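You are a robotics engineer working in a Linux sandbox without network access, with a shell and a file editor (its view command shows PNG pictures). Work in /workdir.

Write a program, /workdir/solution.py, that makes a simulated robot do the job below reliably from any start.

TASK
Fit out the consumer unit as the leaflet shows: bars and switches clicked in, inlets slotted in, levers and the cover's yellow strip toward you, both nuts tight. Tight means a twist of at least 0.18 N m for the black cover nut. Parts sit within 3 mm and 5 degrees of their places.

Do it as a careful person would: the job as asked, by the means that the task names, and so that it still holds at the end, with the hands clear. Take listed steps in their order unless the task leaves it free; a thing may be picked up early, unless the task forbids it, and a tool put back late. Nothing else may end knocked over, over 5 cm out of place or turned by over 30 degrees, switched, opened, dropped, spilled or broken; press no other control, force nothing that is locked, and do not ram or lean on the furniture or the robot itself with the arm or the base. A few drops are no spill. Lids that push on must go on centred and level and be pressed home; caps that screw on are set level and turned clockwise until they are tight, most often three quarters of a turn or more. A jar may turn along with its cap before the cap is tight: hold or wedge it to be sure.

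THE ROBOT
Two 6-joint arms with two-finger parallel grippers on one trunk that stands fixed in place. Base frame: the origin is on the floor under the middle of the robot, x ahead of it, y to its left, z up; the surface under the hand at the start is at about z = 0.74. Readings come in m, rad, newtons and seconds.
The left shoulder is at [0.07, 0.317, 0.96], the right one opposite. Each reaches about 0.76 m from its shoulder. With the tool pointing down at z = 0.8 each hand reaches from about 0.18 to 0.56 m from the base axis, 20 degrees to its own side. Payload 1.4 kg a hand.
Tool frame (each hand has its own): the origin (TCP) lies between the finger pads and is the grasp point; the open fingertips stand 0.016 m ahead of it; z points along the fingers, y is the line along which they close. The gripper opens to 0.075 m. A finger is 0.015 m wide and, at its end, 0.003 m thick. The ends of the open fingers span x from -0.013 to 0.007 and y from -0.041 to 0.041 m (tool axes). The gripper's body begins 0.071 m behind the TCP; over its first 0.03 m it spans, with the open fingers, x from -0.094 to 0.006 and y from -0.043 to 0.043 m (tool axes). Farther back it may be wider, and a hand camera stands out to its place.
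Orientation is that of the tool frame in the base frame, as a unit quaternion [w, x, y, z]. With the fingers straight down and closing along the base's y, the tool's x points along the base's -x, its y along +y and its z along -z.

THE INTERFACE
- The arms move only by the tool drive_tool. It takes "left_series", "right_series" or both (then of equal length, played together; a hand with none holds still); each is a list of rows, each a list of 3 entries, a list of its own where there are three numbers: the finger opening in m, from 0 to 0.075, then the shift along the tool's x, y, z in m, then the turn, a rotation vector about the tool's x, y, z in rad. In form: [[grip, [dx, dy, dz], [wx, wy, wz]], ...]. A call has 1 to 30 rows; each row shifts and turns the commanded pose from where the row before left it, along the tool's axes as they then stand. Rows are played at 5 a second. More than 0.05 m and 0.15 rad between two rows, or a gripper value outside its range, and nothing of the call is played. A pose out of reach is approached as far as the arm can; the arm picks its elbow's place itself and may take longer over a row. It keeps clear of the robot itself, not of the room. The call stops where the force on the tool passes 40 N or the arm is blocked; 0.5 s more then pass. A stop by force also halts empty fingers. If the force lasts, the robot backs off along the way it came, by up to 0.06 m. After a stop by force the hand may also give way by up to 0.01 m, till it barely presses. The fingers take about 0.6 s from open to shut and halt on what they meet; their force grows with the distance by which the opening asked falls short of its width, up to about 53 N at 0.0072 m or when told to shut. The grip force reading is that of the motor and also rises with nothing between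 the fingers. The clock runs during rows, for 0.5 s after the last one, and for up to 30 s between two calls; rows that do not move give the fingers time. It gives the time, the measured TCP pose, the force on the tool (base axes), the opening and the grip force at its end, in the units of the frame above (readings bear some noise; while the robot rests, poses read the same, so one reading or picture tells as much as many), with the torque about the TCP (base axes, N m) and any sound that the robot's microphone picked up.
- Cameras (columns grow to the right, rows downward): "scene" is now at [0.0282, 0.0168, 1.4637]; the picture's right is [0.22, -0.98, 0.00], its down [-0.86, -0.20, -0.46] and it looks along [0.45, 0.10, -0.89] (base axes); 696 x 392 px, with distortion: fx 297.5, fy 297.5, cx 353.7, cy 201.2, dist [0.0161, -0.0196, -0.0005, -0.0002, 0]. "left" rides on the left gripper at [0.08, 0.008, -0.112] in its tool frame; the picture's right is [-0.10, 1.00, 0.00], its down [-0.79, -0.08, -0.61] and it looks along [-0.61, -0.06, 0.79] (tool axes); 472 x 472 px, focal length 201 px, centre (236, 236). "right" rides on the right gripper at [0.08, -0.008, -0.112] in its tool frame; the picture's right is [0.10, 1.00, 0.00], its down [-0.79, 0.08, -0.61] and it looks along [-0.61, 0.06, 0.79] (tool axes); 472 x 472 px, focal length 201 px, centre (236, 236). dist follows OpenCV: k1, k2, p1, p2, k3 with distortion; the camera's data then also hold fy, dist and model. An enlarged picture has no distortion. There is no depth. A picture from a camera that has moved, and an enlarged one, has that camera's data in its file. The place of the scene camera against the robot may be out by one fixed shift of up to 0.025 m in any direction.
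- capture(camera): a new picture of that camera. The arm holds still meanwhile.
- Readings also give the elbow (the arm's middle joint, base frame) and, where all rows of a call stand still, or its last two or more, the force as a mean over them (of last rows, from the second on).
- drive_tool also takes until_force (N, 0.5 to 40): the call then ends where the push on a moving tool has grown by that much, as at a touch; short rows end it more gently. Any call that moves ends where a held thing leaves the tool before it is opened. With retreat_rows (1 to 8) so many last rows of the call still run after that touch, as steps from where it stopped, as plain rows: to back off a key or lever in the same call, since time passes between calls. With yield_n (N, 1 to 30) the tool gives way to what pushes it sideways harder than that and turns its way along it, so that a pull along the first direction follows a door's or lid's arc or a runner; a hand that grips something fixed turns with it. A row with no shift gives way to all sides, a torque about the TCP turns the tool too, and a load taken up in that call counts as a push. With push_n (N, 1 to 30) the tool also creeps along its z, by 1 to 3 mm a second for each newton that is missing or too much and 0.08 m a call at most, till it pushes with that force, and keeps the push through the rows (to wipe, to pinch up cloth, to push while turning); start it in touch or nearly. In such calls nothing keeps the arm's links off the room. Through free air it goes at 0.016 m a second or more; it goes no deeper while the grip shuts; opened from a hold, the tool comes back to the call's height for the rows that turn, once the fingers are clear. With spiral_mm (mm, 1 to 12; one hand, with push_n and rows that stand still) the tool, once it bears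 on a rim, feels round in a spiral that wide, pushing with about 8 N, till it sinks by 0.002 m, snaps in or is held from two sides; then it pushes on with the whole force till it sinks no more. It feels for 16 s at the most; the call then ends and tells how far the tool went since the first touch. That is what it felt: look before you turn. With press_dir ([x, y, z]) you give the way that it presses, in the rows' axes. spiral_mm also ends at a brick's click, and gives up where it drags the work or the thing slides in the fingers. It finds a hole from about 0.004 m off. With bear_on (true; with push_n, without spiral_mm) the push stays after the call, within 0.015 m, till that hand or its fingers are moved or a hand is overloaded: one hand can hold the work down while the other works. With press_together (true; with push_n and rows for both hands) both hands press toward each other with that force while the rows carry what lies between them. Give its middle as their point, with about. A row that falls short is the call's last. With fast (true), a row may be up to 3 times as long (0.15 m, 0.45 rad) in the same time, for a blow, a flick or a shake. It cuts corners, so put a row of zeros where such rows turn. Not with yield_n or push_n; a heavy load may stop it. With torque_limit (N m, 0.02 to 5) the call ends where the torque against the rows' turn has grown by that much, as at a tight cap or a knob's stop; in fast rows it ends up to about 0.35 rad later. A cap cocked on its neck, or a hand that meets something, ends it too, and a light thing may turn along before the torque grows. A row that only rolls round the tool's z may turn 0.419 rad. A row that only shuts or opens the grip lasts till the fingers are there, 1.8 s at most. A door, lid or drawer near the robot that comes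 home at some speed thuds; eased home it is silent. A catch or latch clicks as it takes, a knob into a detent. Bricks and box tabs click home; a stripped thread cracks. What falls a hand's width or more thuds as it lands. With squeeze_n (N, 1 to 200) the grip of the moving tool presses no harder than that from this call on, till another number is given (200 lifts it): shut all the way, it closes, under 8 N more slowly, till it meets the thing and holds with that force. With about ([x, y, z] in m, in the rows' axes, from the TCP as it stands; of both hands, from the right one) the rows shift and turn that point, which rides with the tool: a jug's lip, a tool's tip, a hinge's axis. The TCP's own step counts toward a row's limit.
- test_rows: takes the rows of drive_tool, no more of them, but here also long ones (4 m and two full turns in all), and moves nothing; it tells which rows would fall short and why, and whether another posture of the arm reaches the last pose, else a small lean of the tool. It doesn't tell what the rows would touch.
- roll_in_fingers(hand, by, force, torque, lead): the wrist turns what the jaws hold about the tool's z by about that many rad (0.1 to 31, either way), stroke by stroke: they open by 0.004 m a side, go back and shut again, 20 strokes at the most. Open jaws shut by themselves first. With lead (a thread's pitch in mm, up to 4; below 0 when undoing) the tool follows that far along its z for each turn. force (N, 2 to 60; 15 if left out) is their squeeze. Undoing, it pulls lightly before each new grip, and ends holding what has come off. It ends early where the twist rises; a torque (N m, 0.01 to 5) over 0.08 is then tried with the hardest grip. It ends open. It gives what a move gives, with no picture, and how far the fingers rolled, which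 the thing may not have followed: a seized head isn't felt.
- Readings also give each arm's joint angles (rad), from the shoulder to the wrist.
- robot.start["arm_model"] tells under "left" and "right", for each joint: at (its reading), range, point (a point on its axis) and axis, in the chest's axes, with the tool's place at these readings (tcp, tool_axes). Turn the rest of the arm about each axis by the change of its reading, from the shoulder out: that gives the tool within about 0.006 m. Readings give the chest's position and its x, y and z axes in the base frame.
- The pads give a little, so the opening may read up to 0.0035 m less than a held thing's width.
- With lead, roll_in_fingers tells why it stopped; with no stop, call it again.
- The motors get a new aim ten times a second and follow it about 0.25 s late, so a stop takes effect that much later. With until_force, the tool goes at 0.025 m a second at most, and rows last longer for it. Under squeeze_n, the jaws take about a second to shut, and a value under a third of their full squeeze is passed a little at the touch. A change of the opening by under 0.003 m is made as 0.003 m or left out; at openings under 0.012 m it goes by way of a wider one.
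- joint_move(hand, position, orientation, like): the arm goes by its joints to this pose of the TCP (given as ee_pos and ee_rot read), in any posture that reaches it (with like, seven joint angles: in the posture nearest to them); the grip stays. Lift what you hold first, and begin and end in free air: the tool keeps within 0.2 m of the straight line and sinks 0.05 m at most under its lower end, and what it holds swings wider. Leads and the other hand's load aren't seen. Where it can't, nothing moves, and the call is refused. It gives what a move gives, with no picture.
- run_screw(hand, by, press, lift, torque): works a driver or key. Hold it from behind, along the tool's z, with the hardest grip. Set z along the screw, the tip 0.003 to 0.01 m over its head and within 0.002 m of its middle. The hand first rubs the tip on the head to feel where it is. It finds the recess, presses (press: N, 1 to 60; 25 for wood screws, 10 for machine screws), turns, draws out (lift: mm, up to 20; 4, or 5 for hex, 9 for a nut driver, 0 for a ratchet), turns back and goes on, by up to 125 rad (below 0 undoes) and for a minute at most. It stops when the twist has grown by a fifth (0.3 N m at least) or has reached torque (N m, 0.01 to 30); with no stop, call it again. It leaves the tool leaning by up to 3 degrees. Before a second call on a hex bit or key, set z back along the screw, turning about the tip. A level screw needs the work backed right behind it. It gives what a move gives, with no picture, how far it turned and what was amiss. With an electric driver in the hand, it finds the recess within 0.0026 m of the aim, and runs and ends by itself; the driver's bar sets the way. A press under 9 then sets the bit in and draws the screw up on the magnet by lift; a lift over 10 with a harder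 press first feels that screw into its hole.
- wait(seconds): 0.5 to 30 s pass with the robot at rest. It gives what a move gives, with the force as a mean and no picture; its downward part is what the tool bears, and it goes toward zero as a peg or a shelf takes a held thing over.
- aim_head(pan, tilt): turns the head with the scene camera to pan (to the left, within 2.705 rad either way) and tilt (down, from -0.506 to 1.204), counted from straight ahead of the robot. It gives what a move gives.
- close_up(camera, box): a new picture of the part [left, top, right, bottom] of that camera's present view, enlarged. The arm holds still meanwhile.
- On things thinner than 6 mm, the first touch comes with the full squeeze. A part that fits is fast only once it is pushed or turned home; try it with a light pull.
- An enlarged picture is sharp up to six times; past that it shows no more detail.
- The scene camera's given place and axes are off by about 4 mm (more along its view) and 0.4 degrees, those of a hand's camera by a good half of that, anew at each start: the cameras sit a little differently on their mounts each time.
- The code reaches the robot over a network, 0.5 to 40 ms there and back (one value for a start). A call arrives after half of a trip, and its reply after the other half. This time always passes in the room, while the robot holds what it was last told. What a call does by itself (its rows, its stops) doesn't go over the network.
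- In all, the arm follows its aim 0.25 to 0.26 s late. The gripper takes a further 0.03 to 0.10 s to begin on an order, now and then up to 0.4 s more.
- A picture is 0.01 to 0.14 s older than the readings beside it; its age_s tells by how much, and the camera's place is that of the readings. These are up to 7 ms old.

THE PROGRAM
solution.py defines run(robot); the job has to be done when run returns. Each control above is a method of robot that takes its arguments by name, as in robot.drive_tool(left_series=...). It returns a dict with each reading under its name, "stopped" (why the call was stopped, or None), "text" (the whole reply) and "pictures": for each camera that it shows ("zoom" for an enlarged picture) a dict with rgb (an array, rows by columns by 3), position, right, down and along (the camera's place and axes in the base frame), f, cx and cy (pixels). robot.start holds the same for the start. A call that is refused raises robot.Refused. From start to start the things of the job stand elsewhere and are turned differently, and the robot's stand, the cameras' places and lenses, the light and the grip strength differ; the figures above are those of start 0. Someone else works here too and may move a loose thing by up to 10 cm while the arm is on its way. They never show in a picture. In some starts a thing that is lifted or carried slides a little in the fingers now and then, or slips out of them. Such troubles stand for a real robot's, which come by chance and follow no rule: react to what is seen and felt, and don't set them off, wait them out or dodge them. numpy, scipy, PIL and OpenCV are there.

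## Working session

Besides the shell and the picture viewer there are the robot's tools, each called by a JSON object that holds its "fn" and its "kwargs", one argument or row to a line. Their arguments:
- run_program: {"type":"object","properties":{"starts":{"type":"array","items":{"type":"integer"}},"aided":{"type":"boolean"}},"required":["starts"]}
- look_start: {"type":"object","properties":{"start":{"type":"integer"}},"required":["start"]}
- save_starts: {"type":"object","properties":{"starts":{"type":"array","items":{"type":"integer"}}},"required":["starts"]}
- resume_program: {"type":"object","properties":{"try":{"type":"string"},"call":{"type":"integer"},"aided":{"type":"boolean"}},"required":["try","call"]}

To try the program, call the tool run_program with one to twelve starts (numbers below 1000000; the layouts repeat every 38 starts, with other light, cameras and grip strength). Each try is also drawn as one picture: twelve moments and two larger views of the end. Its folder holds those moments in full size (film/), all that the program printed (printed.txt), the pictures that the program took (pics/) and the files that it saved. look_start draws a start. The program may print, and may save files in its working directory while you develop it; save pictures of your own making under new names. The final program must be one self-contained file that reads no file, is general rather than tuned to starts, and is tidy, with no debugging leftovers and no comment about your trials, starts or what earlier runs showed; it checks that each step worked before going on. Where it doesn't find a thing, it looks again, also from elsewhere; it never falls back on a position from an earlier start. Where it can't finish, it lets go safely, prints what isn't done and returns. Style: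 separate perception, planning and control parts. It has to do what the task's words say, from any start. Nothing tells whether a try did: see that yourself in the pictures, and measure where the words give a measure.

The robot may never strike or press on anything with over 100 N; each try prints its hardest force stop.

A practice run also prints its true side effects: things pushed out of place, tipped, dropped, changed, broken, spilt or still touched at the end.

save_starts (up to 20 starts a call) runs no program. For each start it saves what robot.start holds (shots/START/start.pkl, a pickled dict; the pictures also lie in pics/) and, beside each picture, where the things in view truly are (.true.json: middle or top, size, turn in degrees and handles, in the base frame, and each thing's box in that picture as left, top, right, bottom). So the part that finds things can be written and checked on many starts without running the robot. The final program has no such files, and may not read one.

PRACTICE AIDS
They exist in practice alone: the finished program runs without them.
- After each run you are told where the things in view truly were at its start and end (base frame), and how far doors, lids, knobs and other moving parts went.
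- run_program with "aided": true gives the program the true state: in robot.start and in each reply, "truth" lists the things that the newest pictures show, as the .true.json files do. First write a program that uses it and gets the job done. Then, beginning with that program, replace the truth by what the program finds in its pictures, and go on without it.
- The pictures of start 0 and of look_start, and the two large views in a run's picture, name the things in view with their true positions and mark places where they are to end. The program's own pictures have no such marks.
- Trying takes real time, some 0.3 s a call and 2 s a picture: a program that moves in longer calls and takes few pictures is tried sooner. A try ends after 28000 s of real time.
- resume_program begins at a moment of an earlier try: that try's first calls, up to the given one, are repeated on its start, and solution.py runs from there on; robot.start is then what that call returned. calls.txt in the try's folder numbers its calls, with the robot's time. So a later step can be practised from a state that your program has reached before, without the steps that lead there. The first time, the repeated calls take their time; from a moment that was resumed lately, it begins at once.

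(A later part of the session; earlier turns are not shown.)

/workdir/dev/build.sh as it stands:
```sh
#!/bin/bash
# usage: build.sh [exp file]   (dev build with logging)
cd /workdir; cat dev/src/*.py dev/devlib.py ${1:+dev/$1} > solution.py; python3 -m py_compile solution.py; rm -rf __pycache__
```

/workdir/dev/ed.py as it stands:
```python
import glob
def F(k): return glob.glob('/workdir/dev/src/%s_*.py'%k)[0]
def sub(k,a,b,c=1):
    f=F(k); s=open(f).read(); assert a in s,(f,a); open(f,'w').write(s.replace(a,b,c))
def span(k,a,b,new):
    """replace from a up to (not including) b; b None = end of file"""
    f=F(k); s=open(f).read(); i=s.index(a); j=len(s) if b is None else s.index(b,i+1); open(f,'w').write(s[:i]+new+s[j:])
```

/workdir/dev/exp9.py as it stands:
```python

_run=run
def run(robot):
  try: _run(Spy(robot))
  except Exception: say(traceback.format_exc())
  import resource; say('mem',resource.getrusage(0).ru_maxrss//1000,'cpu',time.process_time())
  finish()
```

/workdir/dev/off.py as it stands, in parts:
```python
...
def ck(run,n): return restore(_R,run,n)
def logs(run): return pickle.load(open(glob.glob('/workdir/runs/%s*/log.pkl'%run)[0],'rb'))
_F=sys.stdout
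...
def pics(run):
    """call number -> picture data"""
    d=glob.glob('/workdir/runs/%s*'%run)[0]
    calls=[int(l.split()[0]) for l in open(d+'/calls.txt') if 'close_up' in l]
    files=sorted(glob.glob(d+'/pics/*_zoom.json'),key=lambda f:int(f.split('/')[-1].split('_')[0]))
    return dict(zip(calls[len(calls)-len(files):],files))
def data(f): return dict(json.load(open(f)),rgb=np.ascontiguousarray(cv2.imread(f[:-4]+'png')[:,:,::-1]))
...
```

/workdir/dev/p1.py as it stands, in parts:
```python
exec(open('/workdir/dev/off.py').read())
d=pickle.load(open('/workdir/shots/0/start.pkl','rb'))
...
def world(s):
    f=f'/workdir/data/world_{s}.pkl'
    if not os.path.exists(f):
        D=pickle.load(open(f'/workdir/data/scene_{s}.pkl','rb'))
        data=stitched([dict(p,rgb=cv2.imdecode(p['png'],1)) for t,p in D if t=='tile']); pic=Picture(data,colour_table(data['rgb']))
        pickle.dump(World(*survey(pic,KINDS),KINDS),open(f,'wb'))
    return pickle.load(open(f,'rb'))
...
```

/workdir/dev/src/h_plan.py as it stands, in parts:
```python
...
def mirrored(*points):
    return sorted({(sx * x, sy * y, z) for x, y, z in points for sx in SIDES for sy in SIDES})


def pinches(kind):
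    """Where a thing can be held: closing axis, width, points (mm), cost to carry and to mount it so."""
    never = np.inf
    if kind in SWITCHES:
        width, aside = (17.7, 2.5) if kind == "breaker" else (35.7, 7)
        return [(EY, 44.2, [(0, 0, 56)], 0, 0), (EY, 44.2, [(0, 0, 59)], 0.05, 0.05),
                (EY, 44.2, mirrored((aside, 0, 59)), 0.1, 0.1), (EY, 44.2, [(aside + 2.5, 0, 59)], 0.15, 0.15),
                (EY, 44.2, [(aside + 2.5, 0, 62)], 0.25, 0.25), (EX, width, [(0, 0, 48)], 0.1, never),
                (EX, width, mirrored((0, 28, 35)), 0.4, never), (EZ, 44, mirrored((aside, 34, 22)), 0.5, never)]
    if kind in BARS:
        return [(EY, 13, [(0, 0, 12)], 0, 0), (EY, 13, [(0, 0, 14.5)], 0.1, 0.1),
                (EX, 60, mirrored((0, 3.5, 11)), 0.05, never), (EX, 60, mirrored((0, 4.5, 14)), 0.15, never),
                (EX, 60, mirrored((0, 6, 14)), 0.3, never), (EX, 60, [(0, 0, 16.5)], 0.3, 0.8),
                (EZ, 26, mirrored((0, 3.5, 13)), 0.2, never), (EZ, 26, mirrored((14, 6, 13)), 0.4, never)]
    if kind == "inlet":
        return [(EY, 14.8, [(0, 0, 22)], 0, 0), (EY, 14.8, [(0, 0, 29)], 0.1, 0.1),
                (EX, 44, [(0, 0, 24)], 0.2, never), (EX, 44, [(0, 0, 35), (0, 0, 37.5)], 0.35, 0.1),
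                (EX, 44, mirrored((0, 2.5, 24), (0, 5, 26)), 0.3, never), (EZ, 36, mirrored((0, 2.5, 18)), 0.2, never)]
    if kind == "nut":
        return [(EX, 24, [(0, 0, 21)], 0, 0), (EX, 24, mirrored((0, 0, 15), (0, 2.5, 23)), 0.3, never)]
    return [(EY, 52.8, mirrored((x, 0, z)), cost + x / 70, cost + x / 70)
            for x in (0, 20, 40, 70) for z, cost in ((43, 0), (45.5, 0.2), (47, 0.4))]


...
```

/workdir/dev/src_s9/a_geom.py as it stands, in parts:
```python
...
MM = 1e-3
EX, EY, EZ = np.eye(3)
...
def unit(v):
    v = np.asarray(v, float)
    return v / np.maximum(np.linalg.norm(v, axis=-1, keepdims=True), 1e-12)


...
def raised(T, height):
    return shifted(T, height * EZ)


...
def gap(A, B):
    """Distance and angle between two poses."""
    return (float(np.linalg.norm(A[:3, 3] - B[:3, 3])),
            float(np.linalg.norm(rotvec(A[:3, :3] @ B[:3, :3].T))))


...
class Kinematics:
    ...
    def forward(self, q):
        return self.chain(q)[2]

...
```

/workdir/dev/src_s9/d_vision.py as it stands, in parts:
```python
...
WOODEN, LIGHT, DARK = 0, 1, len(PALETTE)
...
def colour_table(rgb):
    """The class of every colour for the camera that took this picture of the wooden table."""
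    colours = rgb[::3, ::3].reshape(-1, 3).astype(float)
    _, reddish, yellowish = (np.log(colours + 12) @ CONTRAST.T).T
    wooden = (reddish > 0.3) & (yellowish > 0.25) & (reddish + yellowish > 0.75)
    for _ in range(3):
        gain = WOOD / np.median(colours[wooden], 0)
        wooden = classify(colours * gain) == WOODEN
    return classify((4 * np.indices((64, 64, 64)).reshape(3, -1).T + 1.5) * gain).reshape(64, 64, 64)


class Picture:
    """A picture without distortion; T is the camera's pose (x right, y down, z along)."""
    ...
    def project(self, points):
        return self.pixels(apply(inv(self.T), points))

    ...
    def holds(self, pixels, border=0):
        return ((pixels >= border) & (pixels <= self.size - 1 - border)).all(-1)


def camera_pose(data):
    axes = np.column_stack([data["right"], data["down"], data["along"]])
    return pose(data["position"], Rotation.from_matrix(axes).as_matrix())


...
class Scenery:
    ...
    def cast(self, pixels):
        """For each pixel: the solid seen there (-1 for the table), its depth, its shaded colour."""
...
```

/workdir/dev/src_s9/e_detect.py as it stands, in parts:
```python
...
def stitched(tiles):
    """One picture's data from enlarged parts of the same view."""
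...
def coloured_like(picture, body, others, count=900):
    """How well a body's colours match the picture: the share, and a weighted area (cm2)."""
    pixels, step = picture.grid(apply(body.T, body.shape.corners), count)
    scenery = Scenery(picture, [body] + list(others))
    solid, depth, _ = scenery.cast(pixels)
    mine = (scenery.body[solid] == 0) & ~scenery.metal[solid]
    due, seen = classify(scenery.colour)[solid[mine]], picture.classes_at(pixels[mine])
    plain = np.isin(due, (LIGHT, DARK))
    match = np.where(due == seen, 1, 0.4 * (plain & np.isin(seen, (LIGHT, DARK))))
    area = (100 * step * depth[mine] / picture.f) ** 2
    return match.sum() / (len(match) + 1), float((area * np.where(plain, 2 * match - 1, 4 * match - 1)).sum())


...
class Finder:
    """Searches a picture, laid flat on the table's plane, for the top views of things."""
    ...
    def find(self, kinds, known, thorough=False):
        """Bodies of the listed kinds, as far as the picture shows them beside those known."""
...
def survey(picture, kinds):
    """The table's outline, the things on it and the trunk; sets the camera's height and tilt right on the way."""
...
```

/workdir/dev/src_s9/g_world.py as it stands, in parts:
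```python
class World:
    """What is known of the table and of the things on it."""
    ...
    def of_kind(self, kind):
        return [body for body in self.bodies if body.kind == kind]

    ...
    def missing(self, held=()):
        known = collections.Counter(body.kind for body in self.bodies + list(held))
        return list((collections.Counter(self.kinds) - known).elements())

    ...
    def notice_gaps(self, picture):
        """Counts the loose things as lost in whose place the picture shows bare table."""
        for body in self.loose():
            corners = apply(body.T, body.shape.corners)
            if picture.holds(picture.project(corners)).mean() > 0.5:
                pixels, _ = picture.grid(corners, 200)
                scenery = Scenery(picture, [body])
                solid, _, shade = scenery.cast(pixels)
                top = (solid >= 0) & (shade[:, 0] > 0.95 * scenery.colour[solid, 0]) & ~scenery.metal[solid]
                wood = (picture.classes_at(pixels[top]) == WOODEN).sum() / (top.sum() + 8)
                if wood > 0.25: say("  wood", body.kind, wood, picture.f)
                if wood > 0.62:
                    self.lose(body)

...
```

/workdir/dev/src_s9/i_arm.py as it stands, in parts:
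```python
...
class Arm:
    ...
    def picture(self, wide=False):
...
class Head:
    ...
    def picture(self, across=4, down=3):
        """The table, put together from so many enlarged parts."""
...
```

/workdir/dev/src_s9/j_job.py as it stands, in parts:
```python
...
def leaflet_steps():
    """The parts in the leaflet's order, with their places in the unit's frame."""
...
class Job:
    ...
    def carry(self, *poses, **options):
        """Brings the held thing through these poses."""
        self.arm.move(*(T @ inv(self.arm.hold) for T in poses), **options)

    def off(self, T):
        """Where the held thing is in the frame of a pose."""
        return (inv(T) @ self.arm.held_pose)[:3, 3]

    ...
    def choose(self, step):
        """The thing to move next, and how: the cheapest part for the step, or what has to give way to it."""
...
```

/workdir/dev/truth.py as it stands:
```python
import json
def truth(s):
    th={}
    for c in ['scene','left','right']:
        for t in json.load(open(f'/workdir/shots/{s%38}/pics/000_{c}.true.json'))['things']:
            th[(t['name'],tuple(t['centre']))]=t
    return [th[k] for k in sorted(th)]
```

View /tmp/m.png

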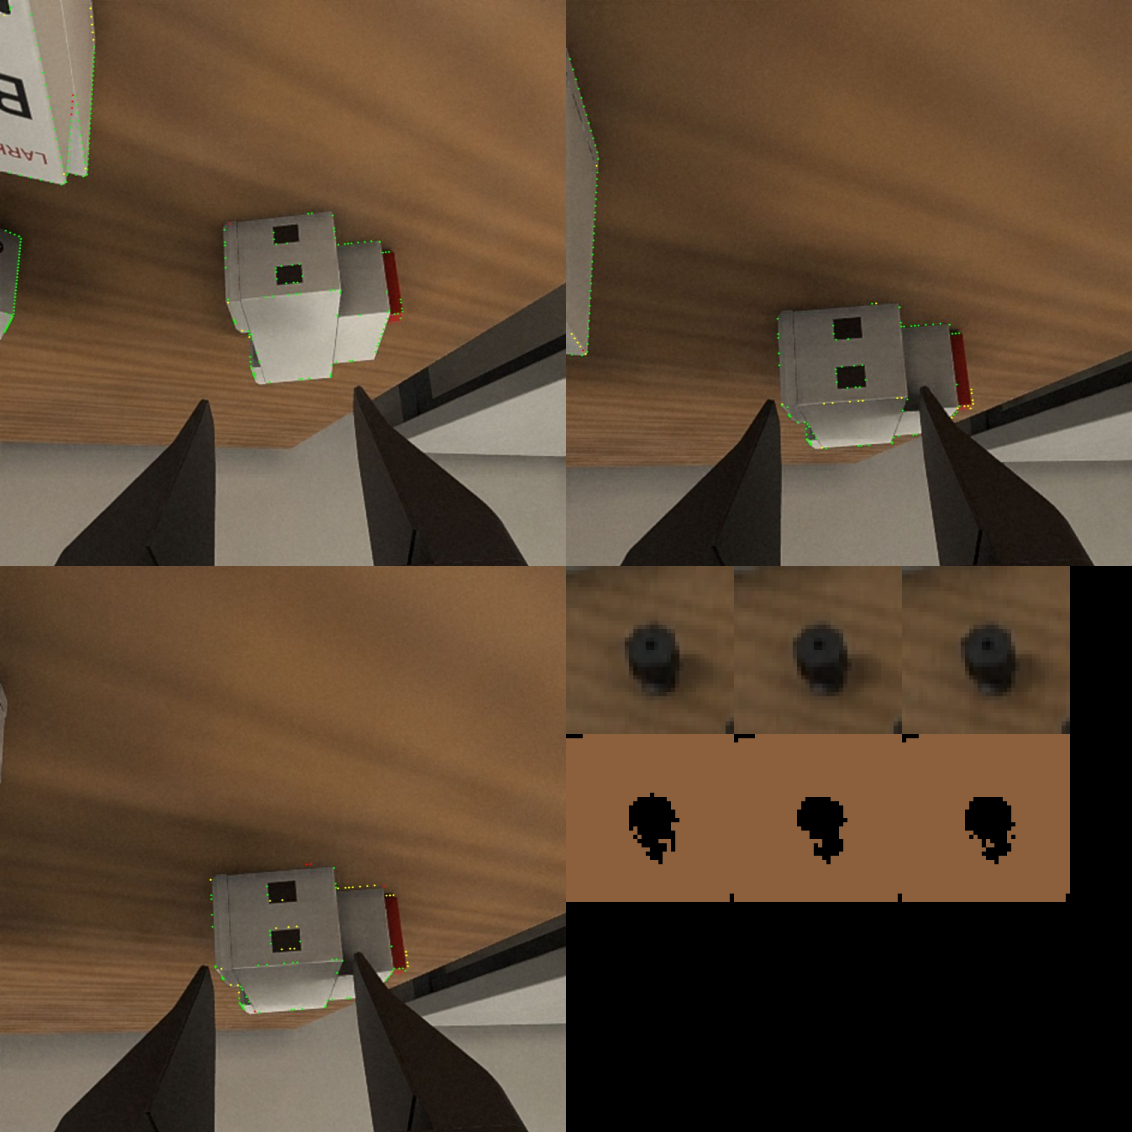

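```bash
cd /workdir/dev; python3 - <<'E'
from ed import *
sub('h',"(EZ, 44, mirrored((aside, 34, 22)), 0.5, never)]","(EZ, 44, mirrored((aside, 36, 22)), 0.5, never)]")
sub('g',"""            if picture.holds(picture.project(corners)).mean() > 0.5:""","""            if picture.holds(picture.project(corners)).mean() > 0.5 and unit(picture.T[:3, 3] - body.middle)[2] > 0.45:""")
sub('e',"""    solid, depth, _ = scenery.cast(pixels)
    mine = (scenery.body[solid] == 0)""","""    solid, depth, shade = scenery.cast(pixels)
    mine = (scenery.body[solid] == 0)""")
sub('e',"""    match = np.where(due == seen, 1, 0.4 * (plain & np.isin(seen, (LIGHT, DARK))))
""","""    shaded = (shade[:, 0] < 0.9 * scenery.colour[solid, 0])[mine]  # a colour may not show on such a face
    match = np.where(due == seen, 1, np.where(plain, 0.4 * np.isin(seen, (LIGHT, DARK)), 0.7 * (shaded & (seen == DARK))))
""")
sub('j',"""        for _ in range(3):
            self.carry(T)
""","""        for _ in range(3):
            self.carry(raised(T, 0.7 * (self.arm.held_pose - T)[2, 3]), T)
""")
E
cat t3.py; ls ../data | head -50 | tr '\n' ' '
```

```text
from util import *
import time
exec(src('abcde'))
from truth import truth
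KINDS=['earth bar']+['neutral bar']*2+['inlet']*4+['main switch']+['leakage switch']*2+['breaker']*6+['cover']+['nut']*2
NAME={'cable inlet':'inlet','white front cover':'cover','red main switch':'main switch','blue earth leakage switch':'leakage switch','narrow circuit breaker':'breaker','green earth bar':'earth bar','blue neutral bar':'neutral bar'}
for s in map(int,sys.argv[1:]):
    L=load(f'../data/scene_{s}.pkl'); t0=time.time()
    m=stitched([p for t,p in L if t=='tile']); pic=Picture(m,colour_table(m['rgb']))
    table,B=survey(pic,KINDS); t=time.time()-t0
    D=[];N=[]
    for th in truth(s):
        k=NAME.get(th['name'],'nut'); c=[b.middle-th['centre'] for b in B if b.kind==k] or [np.ones(3)]
        D.append(min(c,key=np.linalg.norm)); N.append(k)
    D=np.array(D); off=np.median(D,0); off[2]=0; e=np.linalg.norm(D-off,axis=1)
    miss=list(KINDS)+['unit','leaflet']; [miss.remove(b.kind) for b in B]
    q=np.array([b.q for b in B[3:]])
    print(s,'%.1fs'%t,'off',(off[:2]*1e3).round(),'med %.1f'%(np.median(e)*1e3),'bad',[(n,round(x*1e3)) for n,x in zip(N,e) if x>0.004],'miss',miss,'minq',q.min(0),'leaf %.2f'%Fit([pic],B[:1],[sliding(B[0],1e-4,1e-4)],B[1:],(3,)).support()[0],'unit',(B[1].T[:3,3]-off)[:2].round(3),round(rotvec(B[1].T)[2]/DEG))
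    pickle.dump((table-off[:2],[(b.kind,shifted(b.T,-off)) for b in B],off),open(f'../data/map_{s}.pkl','wb'))
    cv2.imwrite(f'/tmp/d{s}.png',draw(pic,Outline(pic,B),1))
cal_39.pkl cal_40.pkl cal_41.pkl close_38.pkl ctl_0.pkl ctl_76.pkl ctlfit_0.pkl ctlfit_76.pkl grip1.pkl map_0.pkl map_1.pkl map_10.pkl map_11.pkl map_12.pkl map_13.pkl map_14.pkl map_2.pkl map_3.pkl map_4.pkl map_5.pkl map_6.pkl map_7.pkl map_8.pkl map_9.pkl scene_0.pkl scene_1.pkl scene_10.pkl scene_11.pkl scene_12.pkl scene_13.pkl scene_14.pkl scene_2.pkl scene_3.pkl scene_4.pkl scene_5.pkl scene_6.pkl scene_7.pkl scene_8.pkl scene_9.pkl world_0.pkl world_1.pkl world_10.pkl world_11.pkl world_12.pkl world_13.pkl world_14.pkl world_15.pkl world_16.pkl world_17.pkl world_18.pkl 
```

```bash
cd /workdir/dev; cat > t10.py <<'E'
# survey regression on the first scene picture of earlier runs, against the first checkpoint's world
exec(open('/workdir/dev/off.py').read())
kinds=[s.kind for s in leaflet_steps()]
for d in sorted(g for a in sys.argv[1:] for g in glob.glob('/workdir/runs/%s*'%a)):
    run=d.split('/')[-1]
    try: job=ck(run+'/../'+run,min(int(f[:-4]) for f in os.listdir(d+'/ck')))[0]
    except Exception as e: print(run,'skip',e); continue
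    P=pics(run); n=min(P); m=stitched([data(P[n+k]) for k in range(12)]); pic=Picture(m,colour_table(m['rgb']))
    W=World(*survey(pic,kinds),kinds); miss=W.missing()
    if miss: W.bodies+=Finder(pic).find(miss,W.bodies,True)
    bad=[(b.kind,round(e*1e3)) for b in W.bodies if (e:=min([np.linalg.norm(b.middle-o.middle) for o in job.world.of_kind(b.kind)]+[1]))>0.003]
    print(run,'miss',miss,W.missing(),'bad',bad,np.min([b.q for b in W.bodies[3:]],0)*100,flush=True)
E
(python3 t10.py 040 037 > /tmp/o1 &  python3 t10.py 039 034 > /tmp/o2; wait); cat /tmp/o1 /tmp/o2
```

```text
037_start121 miss [] [] bad [] [76.0 74.0]
037_start21 miss [] [] bad [] [84.0 69.0]
037_start25 miss ['breaker'] [] bad [] [82.0 68.0]
037_start26 miss [] [] bad [] [83.0 69.0]
037_start29 miss [] [] bad [] [87.0 72.0]
037_start30 miss [] [] bad [] [74.0 74.0]
037_start78 miss [] [] bad [] [87.0 72.0]
037_start94 miss [] [] bad [] [83.0 75.0]
040_start116 miss [] [] bad [] [87.0 76.0]
040_start170 miss [] [] bad [] [82.0 77.0]
040_start60 miss [] [] bad [] [83.0 77.0]
040_start62 miss [] [] bad [] [75.0 72.0]
040_start74 miss [] [] bad [] [79.0 70.0]
040_start84 miss ['inlet'] [] bad [] [79.0 80.0]
040_start88 miss [] [] bad [] [87.0 69.0]
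040_start91 miss ['breaker'] [] bad [] [85.0 80.0]
034_start24 miss ['breaker'] [] bad [] [80.0 74.0]
034_start28 miss ['inlet'] [] bad [] [76.0 74.0]
034_start32 miss [] [] bad [] [84.0 64.0]
034_start37 miss [] [] bad [] [84.0 63.0]
034_start53 miss [] [] bad [] [82.0 78.0]
034_start56 miss [] [] bad [] [83.0 73.0]
034_start57 miss [] [] bad [] [83.0 70.0]
034_start83 miss [] [] bad [] [80.0 67.0]
039_start132 miss [] [] bad [] [84.0 72.0]
039_start159 miss [] [] bad [] [75.0 70.0]
039_start22 miss [] [] bad [] [78.0 72.0]
039_start31 miss [] [] bad [] [83.0 80.0]
039_start33 miss [] [] bad [] [80.0 75.0]
039_start34 miss ['leakage switch'] ['leakage switch'] bad [] [83.0 73.0]
039_start35 miss [] [] bad [] [84.0 73.0]
039_start36 miss ['inlet'] [] bad [] [81.0 71.0]
```

```bash
cd /workdir/dev; cat > /tmp/a.py <<'E'
exec(open('/workdir/dev/off.py').read())
run='040_start74'; job,step=ck(run,238)[:2]; W=job.world
P=pics(run); L=[l for l in logs(run) if l[0]=='look']
arm=job.arms['right']
for n in (223,227,236):
    d=data(P[n]); C=camera_pose(d)
    l=min((l for l in L if l[1]=='right'),key=lambda l: gap(arm.kinematics.forward(l[2])@arm.mount,C)[0]+0.1*gap(arm.kinematics.forward(l[2])@arm.mount,C)[1])
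    pic=Picture(d,arm.colours,l[5]@arm.mount)
    f=Finder(pic,pic.T[:2,3]-0.35,pic.T[:2,3]+0.35)
    F=f.find(W.missing(),W.bodies,True); print(n,[(b.middle/MM,b.q) for b in F])
    if F: keepb=F
W.bodies+=keepb
b,m=job.choose(step); print(m.cost,m.aim,m.hand)
E
python3 /tmp/a.py; ./build.sh exp9.py
```

```text
223 []
227 [(array([260.1, -53.2, 753.0]), (0.64, np.float64(0.71)))]
236 [(array([260.2, -53.3, 753.0]), (0.73, np.float64(0.69)))]
1.471574 mount right
```

{"fn": "run_program", "kwargs": {
  "starts": [43,44,47,48,49,51,52,112]
}}

```text
start 43: the program ran to its end; ended at 1711 s after 975 calls; force stops 0; side effects: none; picture: runs/041_start43/film.png
truly, at the start (base frame, m): cable inlet middle [0.296, 0.21, 0.758], turned -30.0 degrees; cable inlet middle [0.306, -0.163, 0.758], turned -93.0 degrees; cable inlet middle [0.306, -0.013, 0.758], turned -144.0 degrees; cable inlet middle [0.388, -0.207, 0.758], turned -79.0 degrees; white front cover middle [0.449, -0.471, 0.763], turned 180.0 degrees; red main switch middle [0.6, 0.217, 0.758], turned 53.0 degrees; blue earth leakage switch middle [0.588, 0.411, 0.758], turned 81.0 degrees; narrow circuit breaker middle [0.645, 0.062, 0.776], turned -50.0 degrees; narrow circuit breaker middle [0.427, 0.368, 0.776], turned -61.0 degrees; narrow circuit breaker middle [0.414, 0.274, 0.776], turned -89.0 degrees; blue earth leakage switch middle [0.735, 0.183, 0.758], turned -41.0 degrees; narrow circuit breaker middle [0.352, 0.15, 0.776], turned -75.0 degrees; narrow circuit breaker middle [0.447, 0.197, 0.776], turned -89.0 degrees; narrow circuit breaker middle [0.323, 0.077, 0.776], turned -79.0 degrees; green earth bar middle [0.298, 0.35, 0.746], turned 163.0 degrees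; blue neutral bar middle [0.506, 0.122, 0.746], turned 161.0 degrees
truly, at the end (base frame, m): cable inlet middle [0.573, -0.18, 0.762], turned -90.0 degrees; white front cover middle [0.493, -0.097, 0.785], turned -90.0 degrees; red main switch middle [0.492, -0.006, 0.783], turned -90.0 degrees; blue earth leakage switch middle [0.492, -0.042, 0.783], turned -89.0 degrees; narrow circuit breaker middle [0.493, -0.197, 0.783], turned -90.0 degrees; narrow circuit breaker middle [0.493, -0.16, 0.783], turned -90.0 degrees; narrow circuit breaker middle [0.493, -0.106, 0.783], turned -90.0 degrees; blue earth leakage switch middle [0.493, -0.133, 0.783], turned -90.0 degrees; narrow circuit breaker middle [0.492, -0.088, 0.783], turned -90.0 degrees; narrow circuit breaker middle [0.493, -0.179, 0.783], turned -90.0 degrees; narrow circuit breaker middle [0.492, -0.069, 0.783], turned -89.0 degrees; green earth bar middle [0.426, -0.017, 0.756], turned -89.0 degrees; blue neutral bar middle [0.426, -0.097, 0.756], turned -90.0 degrees; blue neutral bar middle [0.427, -0.177, 0.756], turned 91.0 degrees; black cover nut middle [0.491, 0.041, 0.809], turned 171.0 degrees; black cover nut middle [0.494, -0.235, 0.809], turned -78.0 degrees
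The consumer unit is fitted out.

start 44: the program ran to its end; ended at 450 s after 359 calls; force stops 0; side effects: none; picture: runs/041_start44/film.png
truly, at the start (base frame, m): cable inlet middle [0.267, 0.005, 0.758], turned -141.0 degrees; cable inlet middle [0.21, 0.071, 0.758], turned 76.0 degrees; cable inlet middle [0.314, -0.076, 0.758], turned 45.0 degrees; cable inlet middle [0.407, -0.273, 0.758], turned -155.0 degrees; white front cover middle [0.436, -0.52, 0.763], turned -158.0 degrees; red main switch middle [0.526, 0.439, 0.758], turned 118.0 degrees; blue earth leakage switch middle [0.457, 0.263, 0.758], turned 172.0 degrees; narrow circuit breaker middle [0.51, 0.105, 0.776], turned -87.0 degrees; narrow circuit breaker middle [0.385, 0.345, 0.776], turned -76.0 degrees; narrow circuit breaker middle [0.298, 0.263, 0.776], turned -81.0 degrees; blue earth leakage switch middle [0.64, 0.223, 0.758], turned 172.0 degrees; narrow circuit breaker middle [0.288, 0.143, 0.776], turned -111.0 degrees; narrow circuit breaker middle [0.327, 0.209, 0.776], turned -75.0 degrees; narrow circuit breaker middle [0.469, 0.16, 0.776], turned -76.0 degrees; green earth bar middle [0.198, 0.208, 0.746], turned 69.0 degrees; blue neutral bar middle [0.214, 0.317, 0.746], turned 100.0 degrees
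truly, at the end (base frame, m): cable inlet middle [0.267, 0.005, 0.758], turned -141.0 degrees; cable inlet middle [0.21, 0.071, 0.758], turned 76.0 degrees; cable inlet middle [0.314, -0.076, 0.758], turned 45.0 degrees; cable inlet middle [0.407, -0.273, 0.758], turned -155.0 degrees; white front cover middle [0.436, -0.52, 0.763], turned -158.0 degrees; red main switch middle [0.526, 0.439, 0.758], turned 118.0 degrees; blue earth leakage switch middle [0.457, 0.263, 0.758], turned 172.0 degrees; narrow circuit breaker middle [0.51, 0.105, 0.776], turned -87.0 degrees; narrow circuit breaker middle [0.385, 0.345, 0.776], turned -76.0 degrees; narrow circuit breaker middle [0.298, 0.263, 0.776], turned -81.0 degrees; blue earth leakage switch middle [0.64, 0.223, 0.758], turned 172.0 degrees; narrow circuit breaker middle [0.336, 0.136, 0.776], turned 60.0 degrees; narrow circuit breaker middle [0.379, 0.467, 0.776], turned -60.0 degrees; narrow circuit breaker middle [0.469, 0.16, 0.776], turned -76.0 degrees; green earth bar middle [0.198, 0.208, 0.746], turned 69.0 degrees; blue neutral bar middle [0.214, 0.317, 0.746], turned 100.0 degrees
Stopping: the left arm fell short: stopped in row 8 (left hand): the held thing left the tool; the commanded pose is now the measured one.
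Not done: earth bar (part 1), neutral bar (part 2), neutral bar (part 3), inlet (part 4), inlet (part 5), inlet (part 6), inlet (part 7), main switch (part 8), leakage switch (part 9), breaker (part 10), breaker (part 11), breaker (part 12), leakage switch (part 13), breaker (part 14), breaker (part 15), breaker (part 16), cover (part 17), nut (part 18), nut (part 19).

start 47: the program ran to its end; ended at 1784 s after 1048 calls; force stops 0; side effects: none; picture: runs/041_start47/film.png
truly, at the start (base frame, m): cable inlet middle [0.339, 0.07, 0.758], turned -3.0 degrees; cable inlet middle [0.315, -0.083, 0.758], turned 133.0 degrees; cable inlet middle [0.393, -0.165, 0.758], turned -13.0 degrees; cable inlet middle [0.36, -0.087, 0.758], turned -81.0 degrees; white front cover middle [0.546, -0.371, 0.763], turned 34.0 degrees; red main switch middle [0.302, 0.516, 0.758], turned 113.0 degrees; blue earth leakage switch middle [0.597, 0.468, 0.758], turned 33.0 degrees; narrow circuit breaker middle [0.643, 0.149, 0.776], turned -48.0 degrees; narrow circuit breaker middle [0.423, 0.47, 0.776], turned -82.0 degrees; narrow circuit breaker middle [0.512, 0.279, 0.776], turned -62.0 degrees; blue earth leakage switch middle [0.27, 0.298, 0.758], turned 97.0 degrees; narrow circuit breaker middle [0.4, 0.332, 0.776], turned -76.0 degrees; narrow circuit breaker middle [0.4, 0.273, 0.776], turned -85.0 degrees; narrow circuit breaker middle [0.468, 0.214, 0.776], turned -95.0 degrees; green earth bar middle [0.268, 0.183, 0.746], turned 158.0 degrees; blue neutral bar middle [0.338, 0.003, 0.746], turned -11.0 degrees
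truly, at the end (base frame, m): white front cover middle [0.493, 0.013, 0.785], turned -80.0 degrees; red main switch middle [0.477, 0.102, 0.783], turned -80.0 degrees; blue earth leakage switch middle [0.498, -0.024, 0.783], turned -80.0 degrees; narrow circuit breaker middle [0.509, -0.086, 0.783], turned -80.0 degrees; narrow circuit breaker middle [0.506, -0.069, 0.783], turned -81.0 degrees; narrow circuit breaker middle [0.494, 0.003, 0.783], turned -80.0 degrees; blue earth leakage switch middle [0.483, 0.066, 0.783], turned -80.0 degrees; narrow circuit breaker middle [0.491, 0.021, 0.783], turned -81.0 degrees; narrow circuit breaker middle [0.488, 0.039, 0.783], turned -81.0 degrees; narrow circuit breaker middle [0.503, -0.051, 0.783], turned -81.0 degrees; black cover nut middle [0.515, -0.124, 0.809], turned 93.0 degrees; black cover nut middle [0.469, 0.148, 0.809], turned 116.0 degrees
The consumer unit is fitted out.

start 48: the program ran to its end; ended at 1774 s after 1043 calls; force stops 0; side effects: none; picture: runs/041_start48/film.png
truly, at the start (base frame, m): cable inlet middle [0.294, -0.107, 0.758], turned 34.0 degrees; cable inlet middle [0.373, -0.043, 0.758], turned 118.0 degrees; cable inlet middle [0.316, -0.017, 0.758], turned 149.0 degrees; cable inlet middle [0.302, -0.219, 0.758], turned 36.0 degrees; white front cover middle [0.429, -0.47, 0.763], turned 132.0 degrees; red main switch middle [0.697, 0.389, 0.758], turned -174.0 degrees; blue earth leakage switch middle [0.731, 0.24, 0.758], turned 45.0 degrees; narrow circuit breaker middle [0.581, 0.176, 0.776], turned -73.0 degrees; narrow circuit breaker middle [0.581, 0.36, 0.776], turned -69.0 degrees; narrow circuit breaker middle [0.538, 0.299, 0.776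], turned -109.0 degrees; blue earth leakage switch middle [0.355, 0.214, 0.758], turned -180.0 degrees; narrow circuit breaker middle [0.574, 0.24, 0.776], turned -107.0 degrees; narrow circuit breaker middle [0.466, 0.208, 0.776], turned -78.0 degrees; narrow circuit breaker middle [0.473, 0.151, 0.776], turned -107.0 degrees; green earth bar middle [0.432, 0.42, 0.746], turned 53.0 degrees; blue neutral bar middle [0.365, 0.12, 0.746], turned -14.0 degrees
truly, at the end (base frame, m): white front cover middle [0.489, -0.067, 0.785], turned -97.0 degrees; red main switch middle [0.5, 0.022, 0.782], turned -97.0 degrees; blue earth leakage switch middle [0.485, -0.105, 0.783], turned -98.0 degrees; narrow circuit breaker middle [0.477, -0.168, 0.783], turned -97.0 degrees; narrow circuit breaker middle [0.481, -0.132, 0.783], turned -97.0 degrees; narrow circuit breaker middle [0.488, -0.077, 0.783], turned -97.0 degrees; blue earth leakage switch middle [0.496, -0.014, 0.783], turned -97.0 degrees; narrow circuit breaker middle [0.479, -0.15, 0.783], turned -97.0 degrees; narrow circuit breaker middle [0.49, -0.059, 0.783], turned -97.0 degrees; narrow circuit breaker middle [0.492, -0.041, 0.783], turned -97.0 degrees; green earth bar middle [0.433, 0.019, 0.756], turned -97.0 degrees; blue neutral bar middle [0.414, -0.14, 0.756], turned 83.0 degrees; black cover nut middle [0.472, -0.205, 0.809], turned -91.0 degrees; black cover nut middle [0.506, 0.069, 0.809], turned 115.0 degrees
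The consumer unit is fitted out.

start 49: the program ran to its end; ended at 1801 s after 1023 calls; force stops 0; side effects: none; picture: runs/041_start49/film.png
truly, at the start (base frame, m): cable inlet middle [0.629, 0.03, 0.758], turned -123.0 degrees; cable inlet middle [0.391, -0.28, 0.758], turned 161.0 degrees; cable inlet middle [0.271, -0.053, 0.758], turned 74.0 degrees; cable inlet middle [0.344, -0.216, 0.758], turned 59.0 degrees; white front cover middle [0.432, -0.48, 0.763], turned 141.0 degrees; red main switch middle [0.734, 0.317, 0.758], turned 144.0 degrees; blue earth leakage switch middle [0.71, 0.23, 0.758], turned -98.0 degrees; narrow circuit breaker middle [0.624, 0.115, 0.776], turned -101.0 degrees; narrow circuit breaker middle [0.572, 0.302, 0.776], turned -108.0 degrees; narrow circuit breaker middle [0.509, 0.259, 0.776], turned -99.0 degrees; blue earth leakage switch middle [0.581, 0.412, 0.758], turned 110.0 degrees; narrow circuit breaker middle [0.398, 0.182, 0.776], turned -105.0 degrees; narrow circuit breaker middle [0.511, 0.168, 0.776], turned -102.0 degrees; narrow circuit breaker middle [0.336, 0.033, 0.776], turned -117.0 degrees; green earth bar middle [0.373, 0.253, 0.746], turned 6.0 degrees; blue neutral bar middle [0.444, 0.335, 0.746], turned -126.0 degrees
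truly, at the end (base frame, m): cable inlet middle [0.542, -0.206, 0.762], turned 77.0 degrees; white front cover middle [0.483, -0.105, 0.785], turned -103.0 degrees; red main switch middle [0.503, -0.017, 0.783], turned -103.0 degrees; blue earth leakage switch middle [0.475, -0.141, 0.783], turned -102.0 degrees; narrow circuit breaker middle [0.46, -0.203, 0.783], turned -103.0 degrees; narrow circuit breaker middle [0.464, -0.186, 0.783], turned -103.0 degrees; narrow circuit breaker middle [0.481, -0.115, 0.783], turned -103.0 degrees; blue earth leakage switch middle [0.495, -0.052, 0.783], turned -103.0 degrees; narrow circuit breaker middle [0.485, -0.097, 0.783], turned -103.0 degrees; narrow circuit breaker middle [0.468, -0.168, 0.783], turned -103.0 degrees; narrow circuit breaker middle [0.489, -0.079, 0.783], turned -103.0 degrees; green earth bar middle [0.436, -0.013, 0.756], turned -103.0 degrees; blue neutral bar middle [0.401, -0.169, 0.756], turned 77.0 degrees; blue neutral bar middle [0.418, -0.091, 0.756], turned 77.0 degrees; black cover nut middle [0.513, 0.029, 0.809], turned -83.0 degrees; black cover nut middle [0.452, -0.24, 0.809], turned 52.0 degrees
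The consumer unit is fitted out.

start 51: the program ran to its end; ended at 1208 s after 858 calls; force stops 0; side effects: none; picture: runs/041_start51/film.png
truly, at the start (base frame, m): cable inlet middle [0.219, 0.078, 0.758], turned -147.0 degrees; cable inlet middle [0.219, -0.004, 0.758], turned 58.0 degrees; cable inlet middle [0.258, -0.176, 0.758], turned -45.0 degrees; cable inlet middle [0.268, -0.235, 0.758], turned 127.0 degrees; white front cover middle [0.469, -0.473, 0.763], turned -166.0 degrees; red main switch middle [0.579, 0.449, 0.758], turned 180.0 degrees; blue earth leakage switch middle [0.561, 0.327, 0.758], turned 6.0 degrees; narrow circuit breaker middle [0.576, 0.059, 0.776], turned -94.0 degrees; narrow circuit breaker middle [0.474, 0.211, 0.776], turned -76.0 degrees; narrow circuit breaker middle [0.381, 0.318, 0.776], turned -124.0 degrees; blue earth leakage switch middle [0.261, 0.266, 0.758], turned 43.0 degrees; narrow circuit breaker middle [0.403, 0.259, 0.776], turned -94.0 degrees; narrow circuit breaker middle [0.372, 0.184, 0.776], turned -91.0 degrees; narrow circuit breaker middle [0.414, 0.14, 0.776], turned -81.0 degrees; green earth bar middle [0.242, -0.079, 0.746], turned 146.0 degrees; blue neutral bar middle [0.198, 0.408, 0.746], turned 136.0 degrees
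truly, at the end (base frame, m): white front cover middle [0.409, -0.072, 0.786], turned -91.0 degrees; red main switch middle [0.411, 0.018, 0.783], turned -91.0 degrees; blue earth leakage switch middle [0.409, -0.11, 0.783], turned -91.0 degrees; narrow circuit breaker middle [0.408, -0.173, 0.783], turned -91.0 degrees; narrow circuit breaker middle [0.409, -0.082, 0.783], turned -91.0 degrees; narrow circuit breaker middle [0.408, -0.155, 0.783], turned -91.0 degrees; blue earth leakage switch middle [0.41, -0.019, 0.783], turned -91.0 degrees; narrow circuit breaker middle [0.408, -0.137, 0.783], turned -91.0 degrees; narrow circuit breaker middle [0.41, -0.046, 0.783], turned -91.0 degrees; narrow circuit breaker middle [0.41, -0.064, 0.783], turned -92.0 degrees; black cover nut middle [0.346, 0.383, 0.753], turned -154.0 degrees; black cover nut middle [0.482, 0.369, 0.753], turned -109.0 degrees
Not done: nut (part 18), nut (part 19).

start 52: the program ran to its end; ended at 1613 s after 926 calls; force stops 0; side effects: none; picture: runs/041_start52/film.png
truly, at the start (base frame, m): cable inlet middle [0.269, 0.278, 0.758], turned 143.0 degrees; cable inlet middle [0.353, 0.297, 0.758], turned 104.0 degrees; cable inlet middle [0.283, -0.11, 0.758], turned -97.0 degrees; cable inlet middle [0.254, -0.058, 0.758], turned -98.0 degrees; white front cover middle [0.322, -0.421, 0.763], turned 55.0 degrees; red main switch middle [0.474, 0.47, 0.758], turned -78.0 degrees; blue earth leakage switch middle [0.627, 0.446, 0.758], turned -48.0 degrees; narrow circuit breaker middle [0.6, 0.124, 0.776], turned -109.0 degrees; narrow circuit breaker middle [0.578, 0.344, 0.776], turned -83.0 degrees; narrow circuit breaker middle [0.475, 0.331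, 0.776], turned -125.0 degrees; blue earth leakage switch middle [0.553, 0.246, 0.776], turned -82.0 degrees; narrow circuit breaker middle [0.435, 0.269, 0.776], turned -80.0 degrees; narrow circuit breaker middle [0.432, 0.209, 0.776], turned -106.0 degrees; narrow circuit breaker middle [0.424, 0.168, 0.776], turned -99.0 degrees; green earth bar middle [0.269, 0.073, 0.746], turned -175.0 degrees; blue neutral bar middle [0.36, 0.376, 0.746], turned -89.0 degrees
truly, at the end (base frame, m): white front cover middle [0.435, -0.056, 0.785], turned -98.0 degrees; red main switch middle [0.448, 0.034, 0.783], turned -98.0 degrees; blue earth leakage switch middle [0.43, -0.092, 0.783], turned -98.0 degrees; narrow circuit breaker middle [0.421, -0.156, 0.783], turned -98.0 degrees; narrow circuit breaker middle [0.427, -0.12, 0.783], turned -98.0 degrees; narrow circuit breaker middle [0.424, -0.138, 0.783], turned -98.0 degrees; blue earth leakage switch middle [0.443, -0.002, 0.783], turned -98.0 degrees; narrow circuit breaker middle [0.439, -0.029, 0.783], turned -98.0 degrees; narrow circuit breaker middle [0.434, -0.065, 0.783], turned -98.0 degrees; narrow circuit breaker middle [0.437, -0.047, 0.783], turned -98.0 degrees; black cover nut middle [0.416, -0.193, 0.809], turned -179.0 degrees; black cover nut middle [0.455, 0.08, 0.809], turned 61.0 degrees
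The consumer unit is fitted out.

start 112: the program ran to its end; ended at 1886 s after 1101 calls; force stops 0; side effects: none; picture: runs/041_start112/film.png
truly, at the start (base frame, m): cable inlet middle [0.297, -0.089, 0.758], turned -47.0 degrees; cable inlet middle [0.542, -0.262, 0.758], turned 41.0 degrees; cable inlet middle [0.398, -0.244, 0.758], turned 157.0 degrees; cable inlet middle [0.305, 0.047, 0.758], turned 151.0 degrees; white front cover middle [0.357, -0.409, 0.763], turned -9.0 degrees; red main switch middle [0.623, 0.4, 0.758], turned 99.0 degrees; blue earth leakage switch middle [0.733, 0.207, 0.758], turned -127.0 degrees; narrow circuit breaker middle [0.56, 0.165, 0.776], turned -118.0 degrees; narrow circuit breaker middle [0.521, 0.333, 0.776], turned -108.0 degrees; narrow circuit breaker middle [0.465, 0.296, 0.776], turned -103.0 degrees; blue earth leakage switch middle [0.616, 0.004, 0.758], turned 27.0 degrees; narrow circuit breaker middle [0.464, 0.236, 0.776], turned -82.0 degrees; narrow circuit breaker middle [0.459, 0.18, 0.776], turned -93.0 degrees; narrow circuit breaker middle [0.421, 0.129, 0.776], turned -94.0 degrees; green earth bar middle [0.265, -0.007, 0.746], turned -7.0 degrees; blue neutral bar middle [0.491, 0.434, 0.746], turned 29.0 degrees
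truly, at the end (base frame, m): cable inlet middle [0.541, -0.067, 0.762], turned -99.0 degrees; cable inlet middle [0.533, -0.122, 0.762], turned 81.0 degrees; cable inlet middle [0.525, -0.177, 0.762], turned 81.0 degrees; cable inlet middle [0.55, -0.011, 0.762], turned 81.0 degrees; white front cover middle [0.458, -0.084, 0.785], turned -99.0 degrees; red main switch middle [0.472, 0.007, 0.783], turned -98.0 degrees; blue earth leakage switch middle [0.466, -0.029, 0.782], turned -99.0 degrees; narrow circuit breaker middle [0.443, -0.181, 0.783], turned -99.0 degrees; narrow circuit breaker middle [0.446, -0.163, 0.783], turned -99.0 degrees; narrow circuit breaker middle [0.448, -0.145, 0.783], turned -99.0 degrees; blue earth leakage switch middle [0.453, -0.118, 0.783], turned -99.0 degrees; narrow circuit breaker middle [0.46, -0.073, 0.783], turned -98.0 degrees; narrow circuit breaker middle [0.457, -0.091, 0.783], turned -99.0 degrees; narrow circuit breaker middle [0.462, -0.055, 0.783], turned -99.0 degrees; green earth bar middle [0.405, 0.007, 0.756], turned -99.0 degrees; black cover nut middle [0.437, -0.219, 0.809], turned -178.0 degrees
The consumer unit is fitted out.
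```

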